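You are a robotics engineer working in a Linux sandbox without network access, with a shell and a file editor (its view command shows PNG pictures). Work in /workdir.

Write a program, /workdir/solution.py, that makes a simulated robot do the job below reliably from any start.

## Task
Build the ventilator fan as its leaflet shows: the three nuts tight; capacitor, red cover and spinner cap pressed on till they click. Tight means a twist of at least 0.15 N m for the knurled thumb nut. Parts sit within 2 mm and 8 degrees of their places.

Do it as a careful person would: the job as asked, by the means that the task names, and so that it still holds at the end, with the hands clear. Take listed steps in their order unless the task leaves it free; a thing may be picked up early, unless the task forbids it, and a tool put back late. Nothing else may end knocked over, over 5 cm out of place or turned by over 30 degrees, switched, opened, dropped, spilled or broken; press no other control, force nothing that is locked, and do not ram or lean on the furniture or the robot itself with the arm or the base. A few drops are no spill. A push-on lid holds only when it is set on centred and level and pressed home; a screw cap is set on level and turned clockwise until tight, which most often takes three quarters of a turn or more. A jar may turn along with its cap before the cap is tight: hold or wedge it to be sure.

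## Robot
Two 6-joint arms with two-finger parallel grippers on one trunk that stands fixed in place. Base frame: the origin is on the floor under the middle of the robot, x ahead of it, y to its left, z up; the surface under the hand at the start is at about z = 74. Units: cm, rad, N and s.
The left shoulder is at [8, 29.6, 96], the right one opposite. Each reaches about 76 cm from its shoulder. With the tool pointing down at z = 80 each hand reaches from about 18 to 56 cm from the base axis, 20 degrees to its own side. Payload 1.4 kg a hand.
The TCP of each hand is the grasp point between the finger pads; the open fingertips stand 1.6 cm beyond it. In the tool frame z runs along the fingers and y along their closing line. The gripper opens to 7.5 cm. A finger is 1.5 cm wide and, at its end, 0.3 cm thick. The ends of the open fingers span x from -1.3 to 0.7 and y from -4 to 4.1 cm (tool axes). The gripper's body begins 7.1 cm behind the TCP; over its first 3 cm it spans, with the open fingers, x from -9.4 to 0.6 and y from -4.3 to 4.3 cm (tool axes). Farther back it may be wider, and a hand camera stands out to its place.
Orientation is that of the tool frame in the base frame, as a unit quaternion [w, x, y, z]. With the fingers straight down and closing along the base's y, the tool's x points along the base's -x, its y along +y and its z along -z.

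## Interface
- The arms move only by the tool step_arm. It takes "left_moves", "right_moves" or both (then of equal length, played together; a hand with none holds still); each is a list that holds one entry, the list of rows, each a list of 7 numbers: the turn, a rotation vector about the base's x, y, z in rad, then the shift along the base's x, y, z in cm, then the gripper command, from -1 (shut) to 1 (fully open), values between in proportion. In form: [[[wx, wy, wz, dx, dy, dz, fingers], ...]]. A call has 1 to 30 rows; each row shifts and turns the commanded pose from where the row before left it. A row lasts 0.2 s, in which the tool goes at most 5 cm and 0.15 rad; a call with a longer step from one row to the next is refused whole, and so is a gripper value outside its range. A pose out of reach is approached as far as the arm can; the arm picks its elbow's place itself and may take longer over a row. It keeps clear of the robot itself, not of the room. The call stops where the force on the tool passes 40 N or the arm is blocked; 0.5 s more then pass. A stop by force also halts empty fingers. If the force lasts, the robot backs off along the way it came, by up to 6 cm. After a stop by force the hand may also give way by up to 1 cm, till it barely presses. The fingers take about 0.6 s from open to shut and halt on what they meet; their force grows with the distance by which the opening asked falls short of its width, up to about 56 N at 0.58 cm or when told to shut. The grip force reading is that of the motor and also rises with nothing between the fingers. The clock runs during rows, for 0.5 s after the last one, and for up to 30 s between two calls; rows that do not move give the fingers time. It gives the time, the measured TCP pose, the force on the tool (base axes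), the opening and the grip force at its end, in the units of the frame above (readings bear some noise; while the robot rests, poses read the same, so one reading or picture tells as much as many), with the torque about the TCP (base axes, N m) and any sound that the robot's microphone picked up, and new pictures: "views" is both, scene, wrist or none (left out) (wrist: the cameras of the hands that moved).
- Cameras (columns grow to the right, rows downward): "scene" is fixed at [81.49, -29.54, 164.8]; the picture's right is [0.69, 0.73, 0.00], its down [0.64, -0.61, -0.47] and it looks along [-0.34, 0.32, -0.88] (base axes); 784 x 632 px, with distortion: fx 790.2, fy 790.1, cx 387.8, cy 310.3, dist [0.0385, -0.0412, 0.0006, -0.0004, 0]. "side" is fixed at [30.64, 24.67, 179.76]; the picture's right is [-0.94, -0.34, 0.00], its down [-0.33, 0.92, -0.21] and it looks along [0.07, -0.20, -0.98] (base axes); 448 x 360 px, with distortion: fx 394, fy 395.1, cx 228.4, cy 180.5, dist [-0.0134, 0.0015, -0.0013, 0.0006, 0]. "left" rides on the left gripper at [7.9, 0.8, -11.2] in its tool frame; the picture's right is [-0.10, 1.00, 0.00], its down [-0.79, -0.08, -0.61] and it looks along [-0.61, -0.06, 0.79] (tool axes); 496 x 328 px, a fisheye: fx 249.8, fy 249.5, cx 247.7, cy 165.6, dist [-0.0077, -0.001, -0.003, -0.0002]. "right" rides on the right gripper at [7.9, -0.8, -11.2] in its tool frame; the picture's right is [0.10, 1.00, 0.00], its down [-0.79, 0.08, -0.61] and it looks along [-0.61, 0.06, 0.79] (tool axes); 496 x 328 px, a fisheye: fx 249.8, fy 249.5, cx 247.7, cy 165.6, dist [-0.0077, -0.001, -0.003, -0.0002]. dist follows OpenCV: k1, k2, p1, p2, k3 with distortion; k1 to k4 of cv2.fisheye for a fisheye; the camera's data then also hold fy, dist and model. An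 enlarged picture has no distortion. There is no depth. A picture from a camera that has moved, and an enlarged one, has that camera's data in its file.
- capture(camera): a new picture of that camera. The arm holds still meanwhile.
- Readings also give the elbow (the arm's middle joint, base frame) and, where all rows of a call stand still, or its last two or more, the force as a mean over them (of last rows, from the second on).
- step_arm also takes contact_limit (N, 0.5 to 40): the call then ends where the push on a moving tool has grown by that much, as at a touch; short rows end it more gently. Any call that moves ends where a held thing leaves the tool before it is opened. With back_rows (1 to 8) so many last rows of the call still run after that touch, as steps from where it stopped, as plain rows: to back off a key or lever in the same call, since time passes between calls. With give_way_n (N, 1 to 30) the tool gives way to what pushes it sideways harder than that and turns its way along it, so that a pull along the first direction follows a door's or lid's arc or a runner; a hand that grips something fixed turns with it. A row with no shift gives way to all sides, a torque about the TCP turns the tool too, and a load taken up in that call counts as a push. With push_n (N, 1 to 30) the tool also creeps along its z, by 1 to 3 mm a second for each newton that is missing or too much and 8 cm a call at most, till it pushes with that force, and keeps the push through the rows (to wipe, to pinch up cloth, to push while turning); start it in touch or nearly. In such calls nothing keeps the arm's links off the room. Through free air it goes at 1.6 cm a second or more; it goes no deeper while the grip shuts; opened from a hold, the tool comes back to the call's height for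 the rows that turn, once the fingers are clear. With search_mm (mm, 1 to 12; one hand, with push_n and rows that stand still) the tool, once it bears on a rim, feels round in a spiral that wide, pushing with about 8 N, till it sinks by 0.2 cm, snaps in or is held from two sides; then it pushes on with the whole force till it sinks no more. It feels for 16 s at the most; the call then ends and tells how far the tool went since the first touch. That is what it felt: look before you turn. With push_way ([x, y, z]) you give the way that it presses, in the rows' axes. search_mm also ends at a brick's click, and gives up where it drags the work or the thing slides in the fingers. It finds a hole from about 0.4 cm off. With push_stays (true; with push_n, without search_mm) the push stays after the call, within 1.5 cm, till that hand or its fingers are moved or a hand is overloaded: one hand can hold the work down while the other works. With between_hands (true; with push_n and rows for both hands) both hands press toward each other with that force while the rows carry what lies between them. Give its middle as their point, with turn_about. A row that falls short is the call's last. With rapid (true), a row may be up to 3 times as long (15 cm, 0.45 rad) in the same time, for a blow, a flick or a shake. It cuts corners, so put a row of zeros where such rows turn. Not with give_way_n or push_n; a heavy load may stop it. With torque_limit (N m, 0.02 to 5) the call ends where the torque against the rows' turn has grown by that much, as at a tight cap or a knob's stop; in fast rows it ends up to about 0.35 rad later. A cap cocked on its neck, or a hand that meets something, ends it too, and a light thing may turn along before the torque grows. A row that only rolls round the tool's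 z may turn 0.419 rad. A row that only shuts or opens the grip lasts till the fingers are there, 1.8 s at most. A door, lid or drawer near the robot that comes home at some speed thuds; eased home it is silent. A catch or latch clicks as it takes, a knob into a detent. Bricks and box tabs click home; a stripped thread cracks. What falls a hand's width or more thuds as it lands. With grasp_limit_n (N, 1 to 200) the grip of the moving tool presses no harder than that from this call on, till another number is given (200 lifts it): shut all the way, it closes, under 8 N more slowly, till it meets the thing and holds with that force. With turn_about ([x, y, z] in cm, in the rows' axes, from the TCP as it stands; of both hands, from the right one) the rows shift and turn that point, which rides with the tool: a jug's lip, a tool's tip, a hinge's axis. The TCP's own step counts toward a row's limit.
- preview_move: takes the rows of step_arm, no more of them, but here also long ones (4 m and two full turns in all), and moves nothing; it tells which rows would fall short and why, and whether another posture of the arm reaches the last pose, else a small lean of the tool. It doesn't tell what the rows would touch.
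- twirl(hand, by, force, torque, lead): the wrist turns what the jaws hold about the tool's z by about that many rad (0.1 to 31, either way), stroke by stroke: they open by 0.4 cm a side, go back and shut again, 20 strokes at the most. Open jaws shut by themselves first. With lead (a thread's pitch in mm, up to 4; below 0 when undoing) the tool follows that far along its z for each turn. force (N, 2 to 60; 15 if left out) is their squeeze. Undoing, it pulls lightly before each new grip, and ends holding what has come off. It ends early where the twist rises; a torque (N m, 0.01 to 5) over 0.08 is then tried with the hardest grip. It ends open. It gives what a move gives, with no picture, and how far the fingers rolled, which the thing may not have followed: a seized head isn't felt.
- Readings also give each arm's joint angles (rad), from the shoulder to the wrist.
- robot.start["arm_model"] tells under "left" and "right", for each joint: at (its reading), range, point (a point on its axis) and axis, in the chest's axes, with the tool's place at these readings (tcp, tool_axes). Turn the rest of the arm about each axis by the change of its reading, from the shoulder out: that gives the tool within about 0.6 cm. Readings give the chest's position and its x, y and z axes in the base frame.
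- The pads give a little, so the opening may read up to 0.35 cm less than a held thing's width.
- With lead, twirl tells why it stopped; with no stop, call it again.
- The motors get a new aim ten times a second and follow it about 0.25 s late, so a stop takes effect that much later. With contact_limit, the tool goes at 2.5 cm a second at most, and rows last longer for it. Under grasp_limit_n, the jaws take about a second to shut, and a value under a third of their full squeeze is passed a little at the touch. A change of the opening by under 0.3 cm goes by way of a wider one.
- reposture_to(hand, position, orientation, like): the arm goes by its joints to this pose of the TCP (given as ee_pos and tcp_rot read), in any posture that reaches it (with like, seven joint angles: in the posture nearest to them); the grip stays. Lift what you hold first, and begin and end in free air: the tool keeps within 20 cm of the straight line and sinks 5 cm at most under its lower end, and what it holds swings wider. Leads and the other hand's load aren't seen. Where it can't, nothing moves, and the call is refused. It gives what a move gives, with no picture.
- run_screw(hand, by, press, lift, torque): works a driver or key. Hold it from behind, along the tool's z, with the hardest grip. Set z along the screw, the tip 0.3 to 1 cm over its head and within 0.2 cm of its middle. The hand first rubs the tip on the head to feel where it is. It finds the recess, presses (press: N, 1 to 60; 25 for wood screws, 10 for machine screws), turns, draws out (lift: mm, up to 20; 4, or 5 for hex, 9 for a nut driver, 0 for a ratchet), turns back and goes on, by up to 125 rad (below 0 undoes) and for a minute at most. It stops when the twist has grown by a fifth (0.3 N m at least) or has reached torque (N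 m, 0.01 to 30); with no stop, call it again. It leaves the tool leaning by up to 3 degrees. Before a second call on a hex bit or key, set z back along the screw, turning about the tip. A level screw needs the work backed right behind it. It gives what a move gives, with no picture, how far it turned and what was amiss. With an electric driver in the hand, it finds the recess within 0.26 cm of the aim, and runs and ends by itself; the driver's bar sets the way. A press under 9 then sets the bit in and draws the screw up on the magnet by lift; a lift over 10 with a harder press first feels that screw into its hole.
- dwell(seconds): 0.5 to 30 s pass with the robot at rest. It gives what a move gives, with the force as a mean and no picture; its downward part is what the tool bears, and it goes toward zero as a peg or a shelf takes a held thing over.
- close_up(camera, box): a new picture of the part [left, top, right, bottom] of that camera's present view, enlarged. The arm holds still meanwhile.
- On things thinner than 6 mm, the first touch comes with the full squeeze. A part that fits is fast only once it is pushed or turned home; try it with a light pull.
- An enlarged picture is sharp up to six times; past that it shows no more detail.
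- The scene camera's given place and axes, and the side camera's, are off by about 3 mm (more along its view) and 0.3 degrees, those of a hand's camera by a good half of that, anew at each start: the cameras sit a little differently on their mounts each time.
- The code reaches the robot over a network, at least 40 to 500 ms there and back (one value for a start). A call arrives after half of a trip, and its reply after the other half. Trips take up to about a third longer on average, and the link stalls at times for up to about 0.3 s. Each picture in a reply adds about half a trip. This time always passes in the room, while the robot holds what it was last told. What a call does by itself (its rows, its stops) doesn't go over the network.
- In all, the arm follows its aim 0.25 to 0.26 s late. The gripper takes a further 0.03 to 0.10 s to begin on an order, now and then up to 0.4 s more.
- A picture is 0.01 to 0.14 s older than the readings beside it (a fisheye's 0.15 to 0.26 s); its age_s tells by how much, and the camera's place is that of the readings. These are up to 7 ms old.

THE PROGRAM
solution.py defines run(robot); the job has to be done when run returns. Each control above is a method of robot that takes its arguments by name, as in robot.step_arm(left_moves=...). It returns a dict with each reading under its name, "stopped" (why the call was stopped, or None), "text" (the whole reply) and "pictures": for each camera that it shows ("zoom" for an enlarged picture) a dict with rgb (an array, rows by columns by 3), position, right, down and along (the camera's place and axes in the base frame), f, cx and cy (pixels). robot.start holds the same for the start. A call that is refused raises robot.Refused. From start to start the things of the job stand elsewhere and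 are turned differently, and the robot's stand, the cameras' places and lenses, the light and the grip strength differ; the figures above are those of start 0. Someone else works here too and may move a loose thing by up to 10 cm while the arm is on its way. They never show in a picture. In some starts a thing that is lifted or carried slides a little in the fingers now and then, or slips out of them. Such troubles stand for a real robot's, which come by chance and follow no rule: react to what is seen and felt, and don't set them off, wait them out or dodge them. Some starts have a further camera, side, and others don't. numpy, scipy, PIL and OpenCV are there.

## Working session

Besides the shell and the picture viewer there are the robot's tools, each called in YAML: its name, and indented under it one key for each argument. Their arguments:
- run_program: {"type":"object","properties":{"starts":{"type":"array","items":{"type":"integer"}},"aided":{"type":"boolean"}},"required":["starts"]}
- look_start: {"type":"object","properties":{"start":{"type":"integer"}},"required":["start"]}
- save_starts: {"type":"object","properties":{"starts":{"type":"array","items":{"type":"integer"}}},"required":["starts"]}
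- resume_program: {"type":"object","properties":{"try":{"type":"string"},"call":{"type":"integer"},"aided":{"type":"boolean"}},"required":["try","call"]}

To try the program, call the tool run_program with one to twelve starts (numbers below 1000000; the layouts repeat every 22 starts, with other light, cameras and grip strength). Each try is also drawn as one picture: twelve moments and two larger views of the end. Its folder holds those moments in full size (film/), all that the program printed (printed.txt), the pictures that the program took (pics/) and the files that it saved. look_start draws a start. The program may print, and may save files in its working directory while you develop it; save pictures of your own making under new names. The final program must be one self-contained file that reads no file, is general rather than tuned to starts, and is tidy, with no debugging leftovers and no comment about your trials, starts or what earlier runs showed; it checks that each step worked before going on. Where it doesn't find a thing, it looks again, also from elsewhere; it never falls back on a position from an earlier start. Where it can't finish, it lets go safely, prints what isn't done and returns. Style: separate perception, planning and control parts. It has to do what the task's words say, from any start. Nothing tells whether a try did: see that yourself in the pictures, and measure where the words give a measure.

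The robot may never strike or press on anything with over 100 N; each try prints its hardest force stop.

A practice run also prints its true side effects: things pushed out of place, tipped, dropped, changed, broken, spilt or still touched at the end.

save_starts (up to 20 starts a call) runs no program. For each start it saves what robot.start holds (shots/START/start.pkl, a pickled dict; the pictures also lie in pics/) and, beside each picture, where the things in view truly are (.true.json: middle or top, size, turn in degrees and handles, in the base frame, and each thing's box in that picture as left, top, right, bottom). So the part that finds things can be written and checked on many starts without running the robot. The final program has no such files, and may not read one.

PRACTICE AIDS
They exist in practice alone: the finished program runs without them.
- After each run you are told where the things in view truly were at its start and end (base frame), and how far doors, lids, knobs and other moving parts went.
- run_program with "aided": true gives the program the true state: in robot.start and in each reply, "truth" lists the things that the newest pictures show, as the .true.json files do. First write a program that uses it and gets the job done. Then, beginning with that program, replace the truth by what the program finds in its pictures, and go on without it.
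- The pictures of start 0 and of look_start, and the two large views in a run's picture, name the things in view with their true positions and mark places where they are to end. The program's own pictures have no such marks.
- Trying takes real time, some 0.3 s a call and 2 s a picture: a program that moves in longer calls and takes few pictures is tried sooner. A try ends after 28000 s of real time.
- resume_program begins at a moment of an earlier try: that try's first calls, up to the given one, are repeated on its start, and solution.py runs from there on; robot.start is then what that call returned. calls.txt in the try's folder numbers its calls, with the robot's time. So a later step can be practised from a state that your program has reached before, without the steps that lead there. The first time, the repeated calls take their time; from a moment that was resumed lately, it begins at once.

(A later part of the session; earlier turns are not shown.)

View /workdir/v/a.jpg

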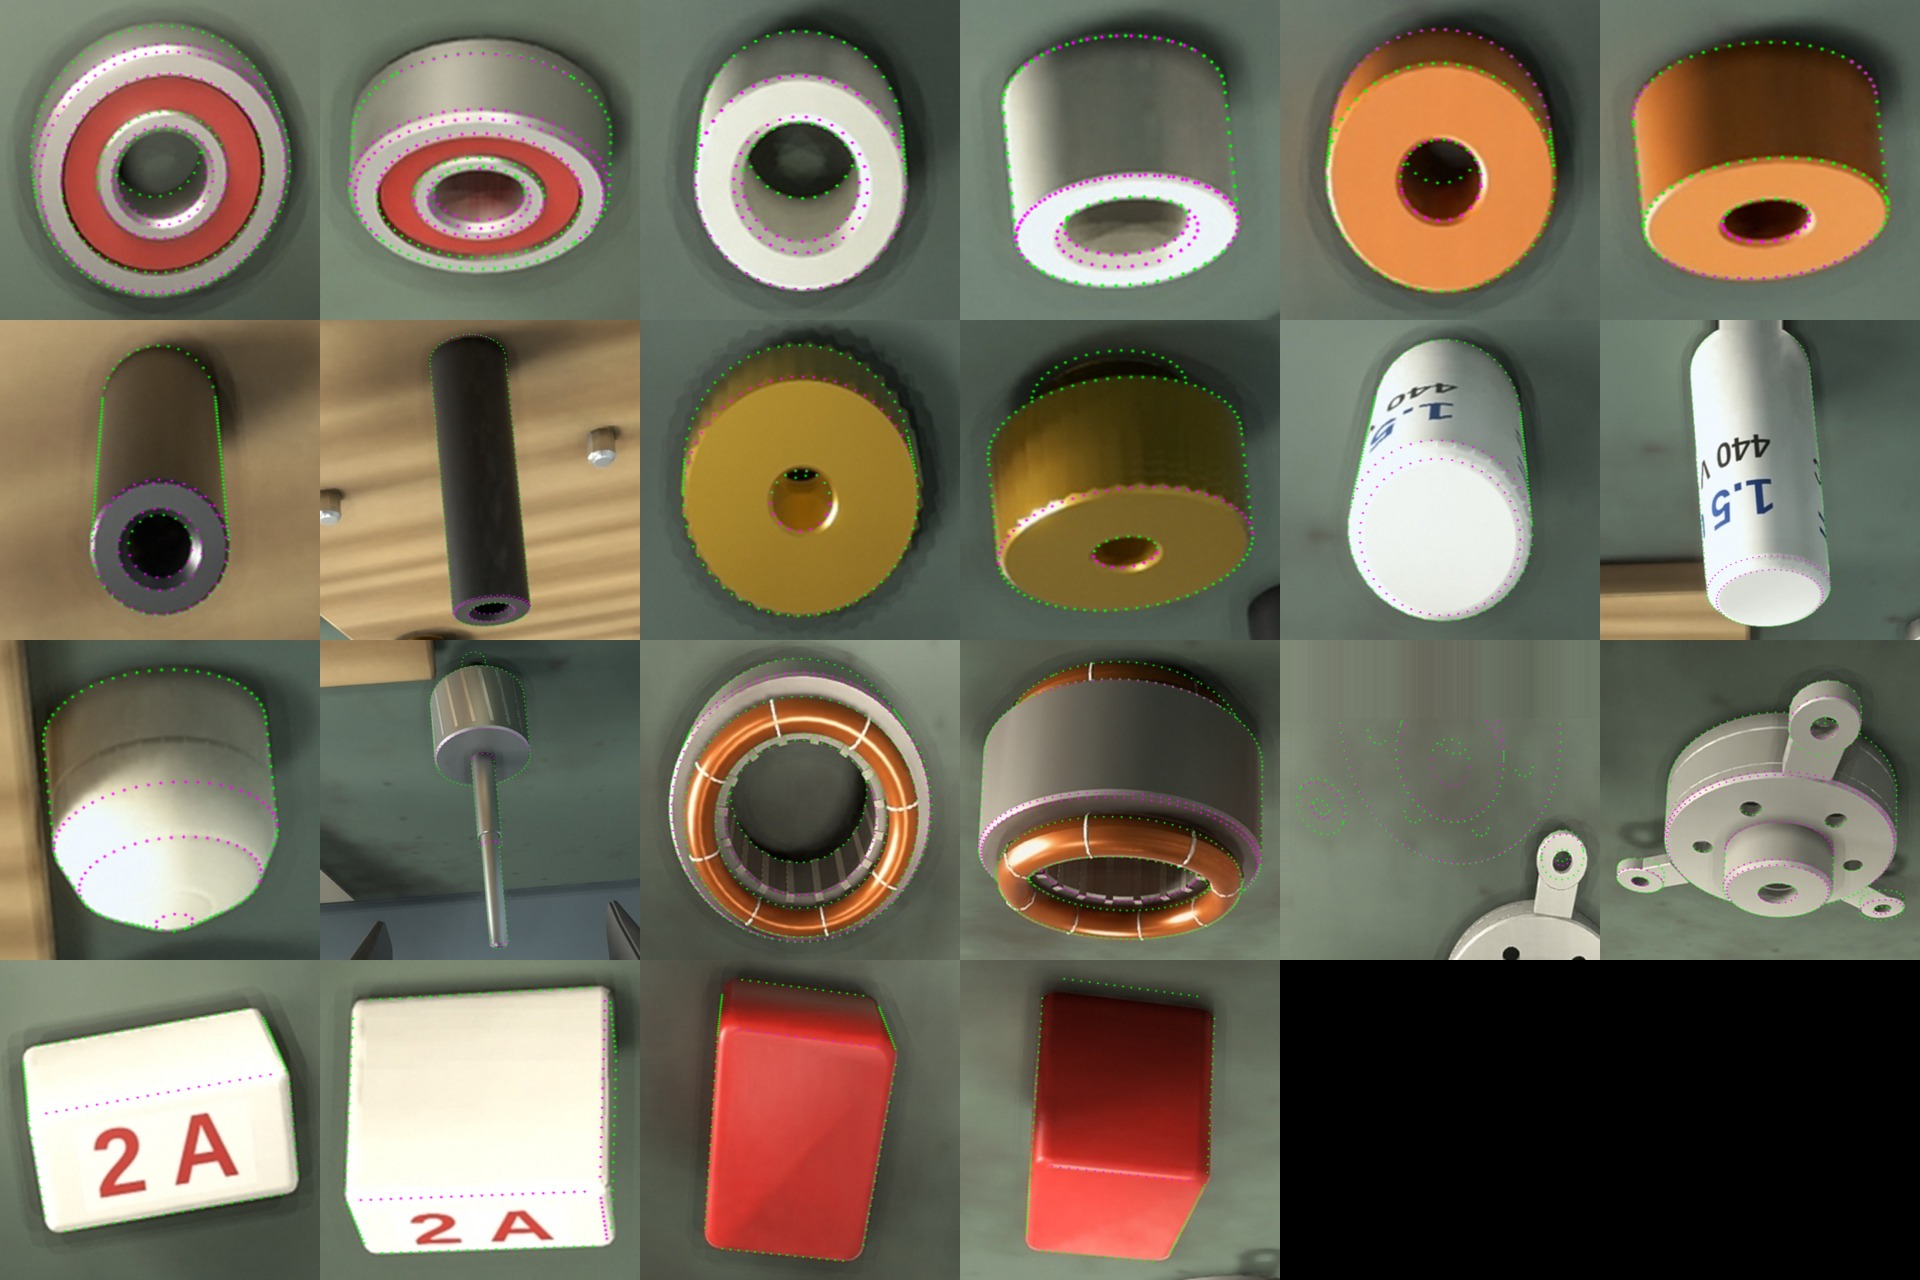

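```bash
cd /workdir; ls -la . src dev runs; wc -l src/* dev/*.py
```

```text
.:
total 44
drwxr-xr-x  9 agent agent 4096 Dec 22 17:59 .
drwxr-xr-x 22 root  root  4096 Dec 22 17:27 ..
drwxr-xr-x  3 agent agent 4096 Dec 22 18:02 dev
drwxr-xr-x  2 agent agent 4096 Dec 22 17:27 pics
drwxr-xr-x 12 agent agent 4096 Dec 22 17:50 runs
drwxr-xr-x 22 agent agent 4096 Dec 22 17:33 shots
-rw-r--r--  1 agent agent 2634 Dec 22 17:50 solution.py
drwxr-xr-x  2 agent agent 4096 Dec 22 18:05 src
drwxr-xr-x  3 agent agent 4096 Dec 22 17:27 start0
drwxr-xr-x  2 agent agent 4096 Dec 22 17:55 v

dev:
total 444
drwxr-xr-x 3 agent agent   4096 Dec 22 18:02 .
drwxr-xr-x 9 agent agent   4096 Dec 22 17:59 ..
-rw-r--r-- 1 agent agent  33908 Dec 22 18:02 D.pkl
drwxr-xr-x 2 agent agent   4096 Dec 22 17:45 __pycache__
-rw-r--r-- 1 agent agent 387796 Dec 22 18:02 calib.pkl
-rw-r--r-- 1 agent agent    920 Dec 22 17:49 data.py
-rw-r--r-- 1 agent agent   1803 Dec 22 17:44 kin.py
-rw-r--r-- 1 agent agent   3405 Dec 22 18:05 meas.py
-rw-r--r-- 1 agent agent   2310 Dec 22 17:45 util.py

runs:
total 48
drwxr-xr-x 12 agent agent 4096 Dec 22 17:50 .
drwxr-xr-x  9 agent agent 4096 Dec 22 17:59 ..
drwxr-xr-x  4 agent agent 4096 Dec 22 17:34 002_start0
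drwxr-xr-x  4 agent agent 4096 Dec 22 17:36 003_start2
drwxr-xr-x  4 agent agent 4096 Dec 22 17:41 004_start0
drwxr-xr-x  4 agent agent 4096 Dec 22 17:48 005_start0
drwxr-xr-x  4 agent agent 4096 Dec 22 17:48 005_start10
drwxr-xr-x  4 agent agent 4096 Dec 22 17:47 005_start17
drwxr-xr-x  4 agent agent 4096 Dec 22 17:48 005_start2
drwxr-xr-x  4 agent agent 4096 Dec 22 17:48 005_start3
drwxr-xr-x  4 agent agent 4096 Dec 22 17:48 005_start4
drwxr-xr-x  4 agent agent 4096 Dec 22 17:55 006_start0

src:
total 36
drwxr-xr-x 2 agent agent 4096 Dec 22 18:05 .
drwxr-xr-x 9 agent agent 4096 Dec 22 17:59 ..
-rw-r--r-- 1 agent agent 2016 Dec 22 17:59 a_geometry.py
-rw-r--r-- 1 agent agent 8363 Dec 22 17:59 b_solids.py
-rw-r--r-- 1 agent agent 8896 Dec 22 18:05 e_fitting.py
   86 src/a_geometry.py
  167 src/b_solids.py
  180 src/e_fitting.py
   17 dev/data.py
   35 dev/kin.py
   59 dev/meas.py
   43 dev/util.py
  587 total
```

```bash
cd /workdir; cat src/a_geometry.py src/b_solids.py src/e_fitting.py
```

```text
"""Builds the ventilator fan that the leaflet shows.

Units are cm, rad, N and s. A pose is a 4 x 4 matrix. The file has four parts: models of the
robot and the things, perception, planning, and control.
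"""
import itertools

import cv2
import numpy as np
from scipy.spatial import ConvexHull
from scipy.spatial.transform import Rotation

cv2.setNumThreads(1)

# ======================================================================================
# Geometry
# ======================================================================================

TABLE = 74.0
EX, EY, EZ = np.eye(3)


def rot(vector):
    return cv2.Rodrigues(np.asarray(vector, float))[0]


def rotvec(matrix):
    return Rotation.from_matrix(matrix[:3, :3]).as_rotvec()


def pose(turn=None, place=(0, 0, 0)):
    result = np.eye(4)
    if turn is not None:
        result[:3, :3] = turn
    result[:3, 3] = place
    return result


def upright(x, y, z, yaw=0.0):
    return pose(rot([0, 0, yaw]), (x, y, z))


def inverse(at):
    return pose(at[:3, :3].T, -at[:3, :3].T @ at[:3, 3])


def carry(at, points):
    return np.asarray(points, float) @ at[:3, :3].T + at[:3, 3]


def shifted(at, shift):
    return pose(at[:3, :3], at[:3, 3] + shift)


def turned(at, vector, about):
    turn = rot(vector)
    return pose(turn @ at[:3, :3], about + turn @ (at[:3, 3] - about))


def norm(vector):
    return np.linalg.norm(vector, axis=-1)


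def unit(vector):
    vector = np.asarray(vector, float)
    return vector / np.maximum(norm(vector), 1e-12)[..., None]


def wrap(angle, period=2 * np.pi):
    return (angle + period / 2) % period - period / 2


def yaw_of(at):
    return np.arctan2(at[1, 0] - at[0, 1], at[0, 0] + at[1, 1])


def swing(start, end):
    """The least turn that takes one unit vector to another, as a rotation vector."""
    axis = np.cross(start, end)
    return unit(axis) * np.arctan2(norm(axis), start @ end)


def angle_between(first, second):
    return np.arctan2(norm(np.cross(first, second)), first @ second)


# ======================================================================================
# Solids: they give the edges that a camera sees, ray hits and distances
# ======================================================================================

class Lathe:
    """A solid of revolution about a vertical axis. The profile (r, z) runs anticlockwise."""

    def __init__(self, profile, colour, x=0.0, y=0.0, smooth=(), blind=(), weight=1.0):
        self.profile = np.array(profile, float)
        self.colours = [colour] * len(profile) if isinstance(colour, str) else list(colour)
        self.origin = np.array([x, y, 0.0])
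        self.smooth, self.blind, self.weight = set(smooth), set(blind), weight
        self.steps = np.roll(self.profile, -1, 0) - self.profile
        self.normals = unit(self.steps[:, ::-1] * [1, -1])
        (self.bore, self.low), (self.radius, self.high) = self.profile.min(0), self.profile.max(0)
        self.middle = self.origin + EZ * (self.low + self.high) / 2
        self.reach = np.hypot(self.radius, (self.high - self.low) / 2)

    def edges(self, eye, spacing):
        eye = eye - self.origin
        for k, (r, z) in enumerate(self.profile):
            if r < 0.05 or k in self.blind:
                continue
            angles = np.linspace(0, 2 * np.pi, max(10, int(2 * np.pi * r / spacing)), endpoint=False)
            out = np.stack([np.cos(angles), np.sin(angles), 0 * angles], 1)
            points = out * r + EZ * z
            sight = eye - points
            before, after = (((out * n[0] + EZ * n[1]) * sight).sum(1) > 0
                             for n in (self.normals[k - 1], self.normals[k]))
            weights = np.where(before != after, 1.0, 0.0 if k in self.smooth else 0.5 * before)
            yield points + self.origin, np.cross(EZ, out), weights * self.weight
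        across, bearing = np.hypot(*eye[:2]), np.arctan2(eye[1], eye[0])
        for (r, z), step, normal in zip(self.profile, self.steps, self.normals):
            if normal[0] < 0.3:
                continue
            cosine = (normal[0] * r + normal[1] * (z - eye[2])) / (normal[0] * max(across, 1e-6))
            count = int(norm(step) / spacing + 0.5)
            if abs(cosine) >= 1 or not count:
                continue
            along = (np.arange(count)[:, None] + 0.5) / count
            for angle in (bearing + np.arccos(cosine), bearing - np.arccos(cosine)):
                out = np.array([np.cos(angle), np.sin(angle), 0])
                way = out * step[0] + EZ * step[1]
                yield (self.origin + out * r + EZ * z + along * way, np.tile(unit(way), (count, 1)),
                       np.full(count, self.weight))

    def cast(self, eye, rays):
        """Distance along each unit ray to its first hit, and the index of the face hit."""
        eye = eye - self.origin
        (r, z), (dr, dz) = self.profile.T, self.steps.T
        flat = np.abs(dz) < 1e-6
        slope = dr / np.where(flat, 1, dz)
        base, rise = r + slope * (eye[2] - z), rays[:, 2:]
        square, mixed = (rays[:, :2] ** 2).sum(1)[:, None], (rays[:, :2] @ eye[:2])[:, None]
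        a, b, c = square - (slope * rise) ** 2, mixed - base * slope * rise, eye[:2] @ eye[:2] - base ** 2
        with np.errstate(all="ignore"):
            root = np.sqrt(b * b - a * c)
            best = np.full(a.shape, np.inf)
            for t in ((-b - root) / a, (-b + root) / a):
                part = (eye[2] + t * rise - z) / dz
                best = np.where(~flat & (t > 0) & (part >= 0) & (part <= 1) & (t < best), t, best)
            t = (z - eye[2]) / rise
            part = (np.sqrt(square * t * t + 2 * mixed * t + eye[:2] @ eye[:2]) - r) / dr
            best = np.where(flat & (t > 0) & (part >= 0) & (part <= 1), t, best)
        return best.min(1), best.argmin(1)

    def distance(self, points):
        points = points - self.origin
        r = np.hypot(points[..., 0], points[..., 1])
        across = np.maximum(r - self.radius, self.bore - r) if self.bore > 1.0 else r - self.radius
        along = np.maximum(self.low - points[..., 2], points[..., 2] - self.high)
        return np.where((across > 0) & (along > 0), np.hypot(across, along), np.maximum(across, along))

    def outline(self):
        angles = np.linspace(0, 2 * np.pi, 16, endpoint=False)
        ring = np.stack([np.cos(angles), np.sin(angles), 0 * angles], 1)
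        return np.vstack([self.origin + ring * r + EZ * z for r, z in self.profile])


class Hull:
    """A convex solid given by its corners. It hides and blocks, but shows no edges."""

    def __init__(self, corners, colour="dark"):
        self.corners = np.array(corners, float)
        self.planes = np.unique(ConvexHull(self.corners).equations.round(6), axis=0)
        self.colours = [colour] * len(self.planes)
        self.middle = (self.corners.min(0) + self.corners.max(0)) / 2
        self.reach = norm(self.corners - self.middle).max()

    def edges(self, eye, spacing):
        return []

    def cast(self, eye, rays):
        rate = rays @ self.planes[:, :3].T
        with np.errstate(all="ignore"):
            t = -(self.planes[:, :3] @ eye + self.planes[:, 3]) / np.where(rate == 0, 1e-12, rate)
        entries = np.where(rate < 0, t, -np.inf)
        entry, leave = entries.max(1), np.where(rate >= 0, t, np.inf).min(1)
        return np.where((entry < leave) & (entry > 0), entry, np.inf), entries.argmax(1)

    def distance(self, points):
        return (points @ self.planes[:, :3].T + self.planes[:, 3]).max(-1)

    def outline(self):
        return self.corners


class Box(Hull):
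    """A box with rounded edges."""

    def __init__(self, size, middle, colour="dark", yaw=0.0, bevel=0.0, weight=1.0):
        self.half, self.at = np.array(size) / 2.0, upright(*middle, yaw)
        self.bevel, self.weight = bevel, weight
        signs = np.array(list(itertools.product((-1, 1), repeat=3)))
        super().__init__(carry(self.at, signs * (self.half - 0.6 * bevel)), colour)

    def edges(self, eye, spacing):
        eye, core, axes = carry(inverse(self.at), eye), self.half - self.bevel, np.eye(3)
        for k, first, second in itertools.product(range(3), (-1, 1), (-1, 1)):
            faces = axes[(k + 1) % 3] * first, axes[(k + 2) % 3] * second
            corner = (faces[0] + faces[1]) * core
            seen = [face @ (eye - corner) > self.bevel for face in faces]
            count = int(2 * core[k] / spacing + 0.5)
            if not any(seen) or not count or not self.weight:
                continue
            out = unit(faces[0] + faces[1])
            if not all(seen):
                side = unit(np.cross(axes[k], eye - corner))
                out = side * np.sign(side @ out)
            along = (2 * np.arange(count)[:, None] + 1) / count - 1
            points = corner + out * self.bevel + along * core[k] * axes[k]
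            yield (carry(self.at, points), np.tile(self.at[:3, k], (count, 1)),
                   np.full(count, self.weight * (0.4 if all(seen) else 1.0)))

    def distance(self, points):
        over = np.abs((points - self.at[:3, 3]) @ self.at[:3, :3]) - self.half
        return norm(np.maximum(over, 0)) + np.minimum(over.max(-1), 0)


class Body:
    """Solids at a pose."""

    def __init__(self, solids, at=None):
        self.solids, self.at = solids, np.eye(4) if at is None else at

    def cast(self, eye, rays):
        """Distance along each unit ray to its first hit, and the colour there."""
        eye, rays = carry(inverse(self.at), eye), rays @ self.at[:3, :3]
        nearest, colours = np.full(len(rays), np.inf), np.full(len(rays), "", object)
        for solid in self.solids:
            away = solid.middle - eye
            near = np.flatnonzero(away @ away - (rays @ away) ** 2 < solid.reach ** 2)
            if len(near):
                t, face = solid.cast(eye, rays[near])
                first = t < nearest[near]
                nearest[near[first]] = t[first]
                colours[near[first]] = np.array(solid.colours, object)[face[first]]
        return nearest, colours

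    def distance(self, points):
        points = (points - self.at[:3, 3]) @ self.at[:3, :3]
        return np.min([solid.distance(points) for solid in self.solids], 0)

    def outline(self):
        return carry(self.at, np.vstack([solid.outline() for solid in self.solids]))


# ======================================================================================
# Perception: pictures, and models fitted to their edges
# ======================================================================================

class View:
    """An undistorted picture and the pose of its camera (x right, y down, z along the view)."""

    def __init__(self, picture, at=None):
        self.rgb, self.f = picture["rgb"], picture["f"]
        self.centre = np.array([picture["cx"], picture["cy"]])
        self.size = np.array(self.rgb.shape[1::-1])
        self.at = camera_pose(picture) if at is None else at
        self.tensors = {}

    @property
    def eye(self):
        return self.at[:3, 3]

    def project(self, points):
        local = (np.asarray(points, float) - self.eye) @ self.at[:3, :3]
        return self.f * local[..., :2] / np.maximum(local[..., 2:], 1e-3) + self.centre

    def rays(self, pixels):
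        flat = (np.asarray(pixels, float) - self.centre) / self.f
        return unit(flat @ self.at[:3, :2].T + self.at[:3, 2])

    def at_height(self, pixels, z):
        rays = self.rays(pixels)
        return self.eye + rays * ((z - self.eye[2]) / rays[..., 2:])

    def shows(self, pixels, margin=3):
        return ((pixels >= margin) & (pixels < self.size - 1 - margin)).all(-1)

    def scale(self, point):
        """Pixels for each cm at a point."""
        return self.f / max((point - self.eye) @ self.at[:3, 2], 1.0)

    def tensor(self, blur):
        """The structure tensor of the colour gradients, and the brightness around."""
        if blur not in self.tensors:
            image = cv2.GaussianBlur(self.rgb.astype(np.float32), (0, 0), blur)
            grey = cv2.transform(image, np.full((1, 3), 1 / 3))
            image = cv2.transform(image, 1.8 * np.eye(3) - 0.8 / 3)
            gx, gy = (cv2.Sobel(image, cv2.CV_32F, *d, scale=blur / 8) for d in ((1, 0), (0, 1)))
            products = [cv2.transform(p, np.full((1, 3), 1 / 3)) for p in (gx * gx, gx * gy, gy * gy)]
            self.tensors[blur] = cv2.merge(products + [cv2.GaussianBlur(grey, (0, 0), 2 * blur) + 24])
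        return self.tensors[blur]

    def edge_strength(self, pixels, normals, blur):
        """The step in colour across the normals, and its worth from 0 to 1.

        pixels has one row of places for each normal.
        """
        pixels = pixels.astype(np.float32)
        xx, xy, yy, level = cv2.split(cv2.remap(self.tensor(blur), pixels, None, cv2.INTER_LINEAR))
        nx, ny = normals.astype(np.float32).T[..., None]
        across = xx * nx * nx + 2 * xy * nx * ny + yy * ny * ny
        step = np.sqrt(np.maximum(across - 4 * (xx + yy - across), 0))
        return step, step / (step + 0.07 * level + 1e-6)


def camera_pose(picture):
    axes = np.column_stack([picture["right"], picture["down"], picture["along"]])
    return pose(Rotation.from_matrix(axes).as_matrix(), picture["position"])


class Edges:
    """Points on the edges of a body that one view shows, in the body's own frame."""

    def __init__(self, view, body, others=(), pitch=6.0):
        self.view = view
        spacing = pitch / view.scale(body.at[:3, 3])
        eye = carry(inverse(body.at), view.eye)
        found = [edge for solid in body.solids for edge in solid.edges(eye, spacing)]
        points, tangents, weights = (np.concatenate(column) for column in zip(*found))
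        keep = weights > 0
        points, tangents, weights = points[keep], tangents[keep], weights[keep]
        world = carry(body.at, points)
        rays, lengths = unit(world - view.eye), norm(world - view.eye)
        keep = body.cast(view.eye, rays)[0] > lengths - 0.12
        whole = weights[keep].sum()
        keep &= view.shows(view.project(world))
        for other in others:
            keep[keep] = other.cast(view.eye, rays[keep])[0] > lengths[keep] - 0.12
        self.points, self.tangents, self.weights = points[keep], tangents[keep], weights[keep]
        self.share = self.weights.sum() / max(whole, 1e-9)

    def in_picture(self, at):
        world = carry(at, self.points)
        pixels = self.view.project(world)
        along = unit(self.view.project(world + 0.01 * self.tangents @ at[:3, :3].T) - pixels)
        return world, pixels, along[:, ::-1] * [1, -1]

    def match(self, at, reach):
        """For each point the offset to the likeliest edge along its normal, and that edge's worth."""
        world, pixels, normals = self.in_picture(at)
        blur = 0.9 if reach < 5 else 1.6
        stride = max(1.0, reach / 8)
        offsets = np.arange(-int(2 * reach / stride) - 1, int(2 * reach / stride) + 2) * stride
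        step, worth = self.view.edge_strength(pixels[:, None] + offsets[:, None] * normals[:, None], normals, blur)
        before, here, after = step[:, :-2], step[:, 1:-1], step[:, 2:]
        worth = worth[:, 1:-1] * ((here >= before) & (here > after))
        best = (worth * np.exp(-0.5 * (offsets[1:-1] / reach) ** 2)).argmax(1)
        pick = np.arange(len(best)), best
        bend = np.minimum(before[pick] - 2 * here[pick] + after[pick], -1e-9)
        fraction = np.clip(0.5 * (before[pick] - after[pick]) / bend, -0.5, 0.5)
        return world, normals, offsets[1:-1][best] + stride * fraction, worth[pick]

    def score(self, at, tolerance=1.5):
        """From 0 to 1: how well the picture bears the edges out."""
        if not len(self.points):
            return 0.0
        _, _, offsets, worth = self.match(at, tolerance)
        return float((self.weights * worth * np.exp(-0.5 * (offsets / tolerance) ** 2)).sum() / self.weights.sum())

    def best_shifts(self, at, reach, count=1):
        """The shifts in the picture, up to reach pixels, at which the edges fit best."""
        _, pixels, normals = self.in_picture(at)
        some = slice(None, None, max(1, len(pixels) // 160))
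        pixels, normals, weights = pixels[some], normals[some], self.weights[some]
        steps = np.arange(-int(reach / 3), int(reach / 3) + 1) * 3.0
        shifts = np.stack(np.meshgrid(steps, steps), -1).reshape(-1, 2)
        scores = weights @ self.view.edge_strength(pixels[:, None] + shifts, normals, 1.6)[1] / weights.sum()
        found = []
        for _ in range(count):
            best = scores.argmax()
            found.append((scores[best], shifts[best]))
            scores[norm(shifts - shifts[best]) < 8] = -1
        return found


class Fit:
    def __init__(self, at, score, share, spread):
        self.at, self.score, self.share, self.spread = at, score, share, spread


def fit_pose(views, body, slack, others=(), reach=8.0, prior=None, axes=None, pivot=None):
    """Moves a body till its edges lie on those of the pictures.

    slack gives how far it is likely to be from the prior pose: three shifts and three turns about
    the pivot, along the given axes.
    """
    at = body.at
    prior = at if prior is None else prior
    axes = np.eye(3) if axes is None else axes
    pivot = np.zeros(3) if pivot is None else pivot
    frame = np.kron(np.eye(2), axes)
    stiffness = frame @ np.diag(1 / np.square(slack)) @ frame.T
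    system = stiffness
    reaches = [r for r in reach * 0.7 ** np.arange(12) if r > 1.6] + [1.5, 1.5]
    for step, radius in enumerate(reaches):
        if step in (0, len(reaches) // 2):
            edges = [Edges(view, Body(body.solids, at), others) for view in views]
            edges = [e for e in edges if len(e.points) > 5]
            if not edges:
                return Fit(at, 0.0, 0.0, np.linalg.inv(stiffness))
        about = carry(at, pivot)
        rows, offsets, weights = [], [], []
        for e in edges:
            world, normals, offset, worth = e.match(at, radius)
            local = (world - e.view.eye) @ e.view.at[:3, :3]
            depth = local[:, 2:]
            slope = np.hstack([normals, -(normals * local[:, :2]).sum(1, keepdims=True) / depth])
            slope = slope * e.view.f / depth @ e.view.at[:3, :3].T
            rows.append(np.hstack([slope, np.cross(world - about, slope)]))
            offsets.append(offset)
            weights.append(e.weights * worth ** 2)
        rows, offsets, weights = np.vstack(rows), np.concatenate(offsets), np.concatenate(weights)
        away = np.concatenate([about - carry(prior, pivot), rotvec(at[:3, :3] @ prior[:3, :3].T)])
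        move = np.zeros(6)
        for _ in range(4):
            trust = weights / (1 + ((offsets - rows @ move) / (0.6 * radius)) ** 2) ** 2 / (2 + radius ** 2)
            system = rows.T * trust @ rows + stiffness
            move = np.linalg.solve(system, rows.T @ (trust * offsets) - stiffness @ away)
        at = shifted(turned(at, move[3:], about), move[:3])
    total = sum(e.weights.sum() for e in edges)
    score = sum(e.score(at) * e.weights.sum() for e in edges) / total
    return Fit(at, score, max(e.share for e in edges), np.linalg.inv(system))
```

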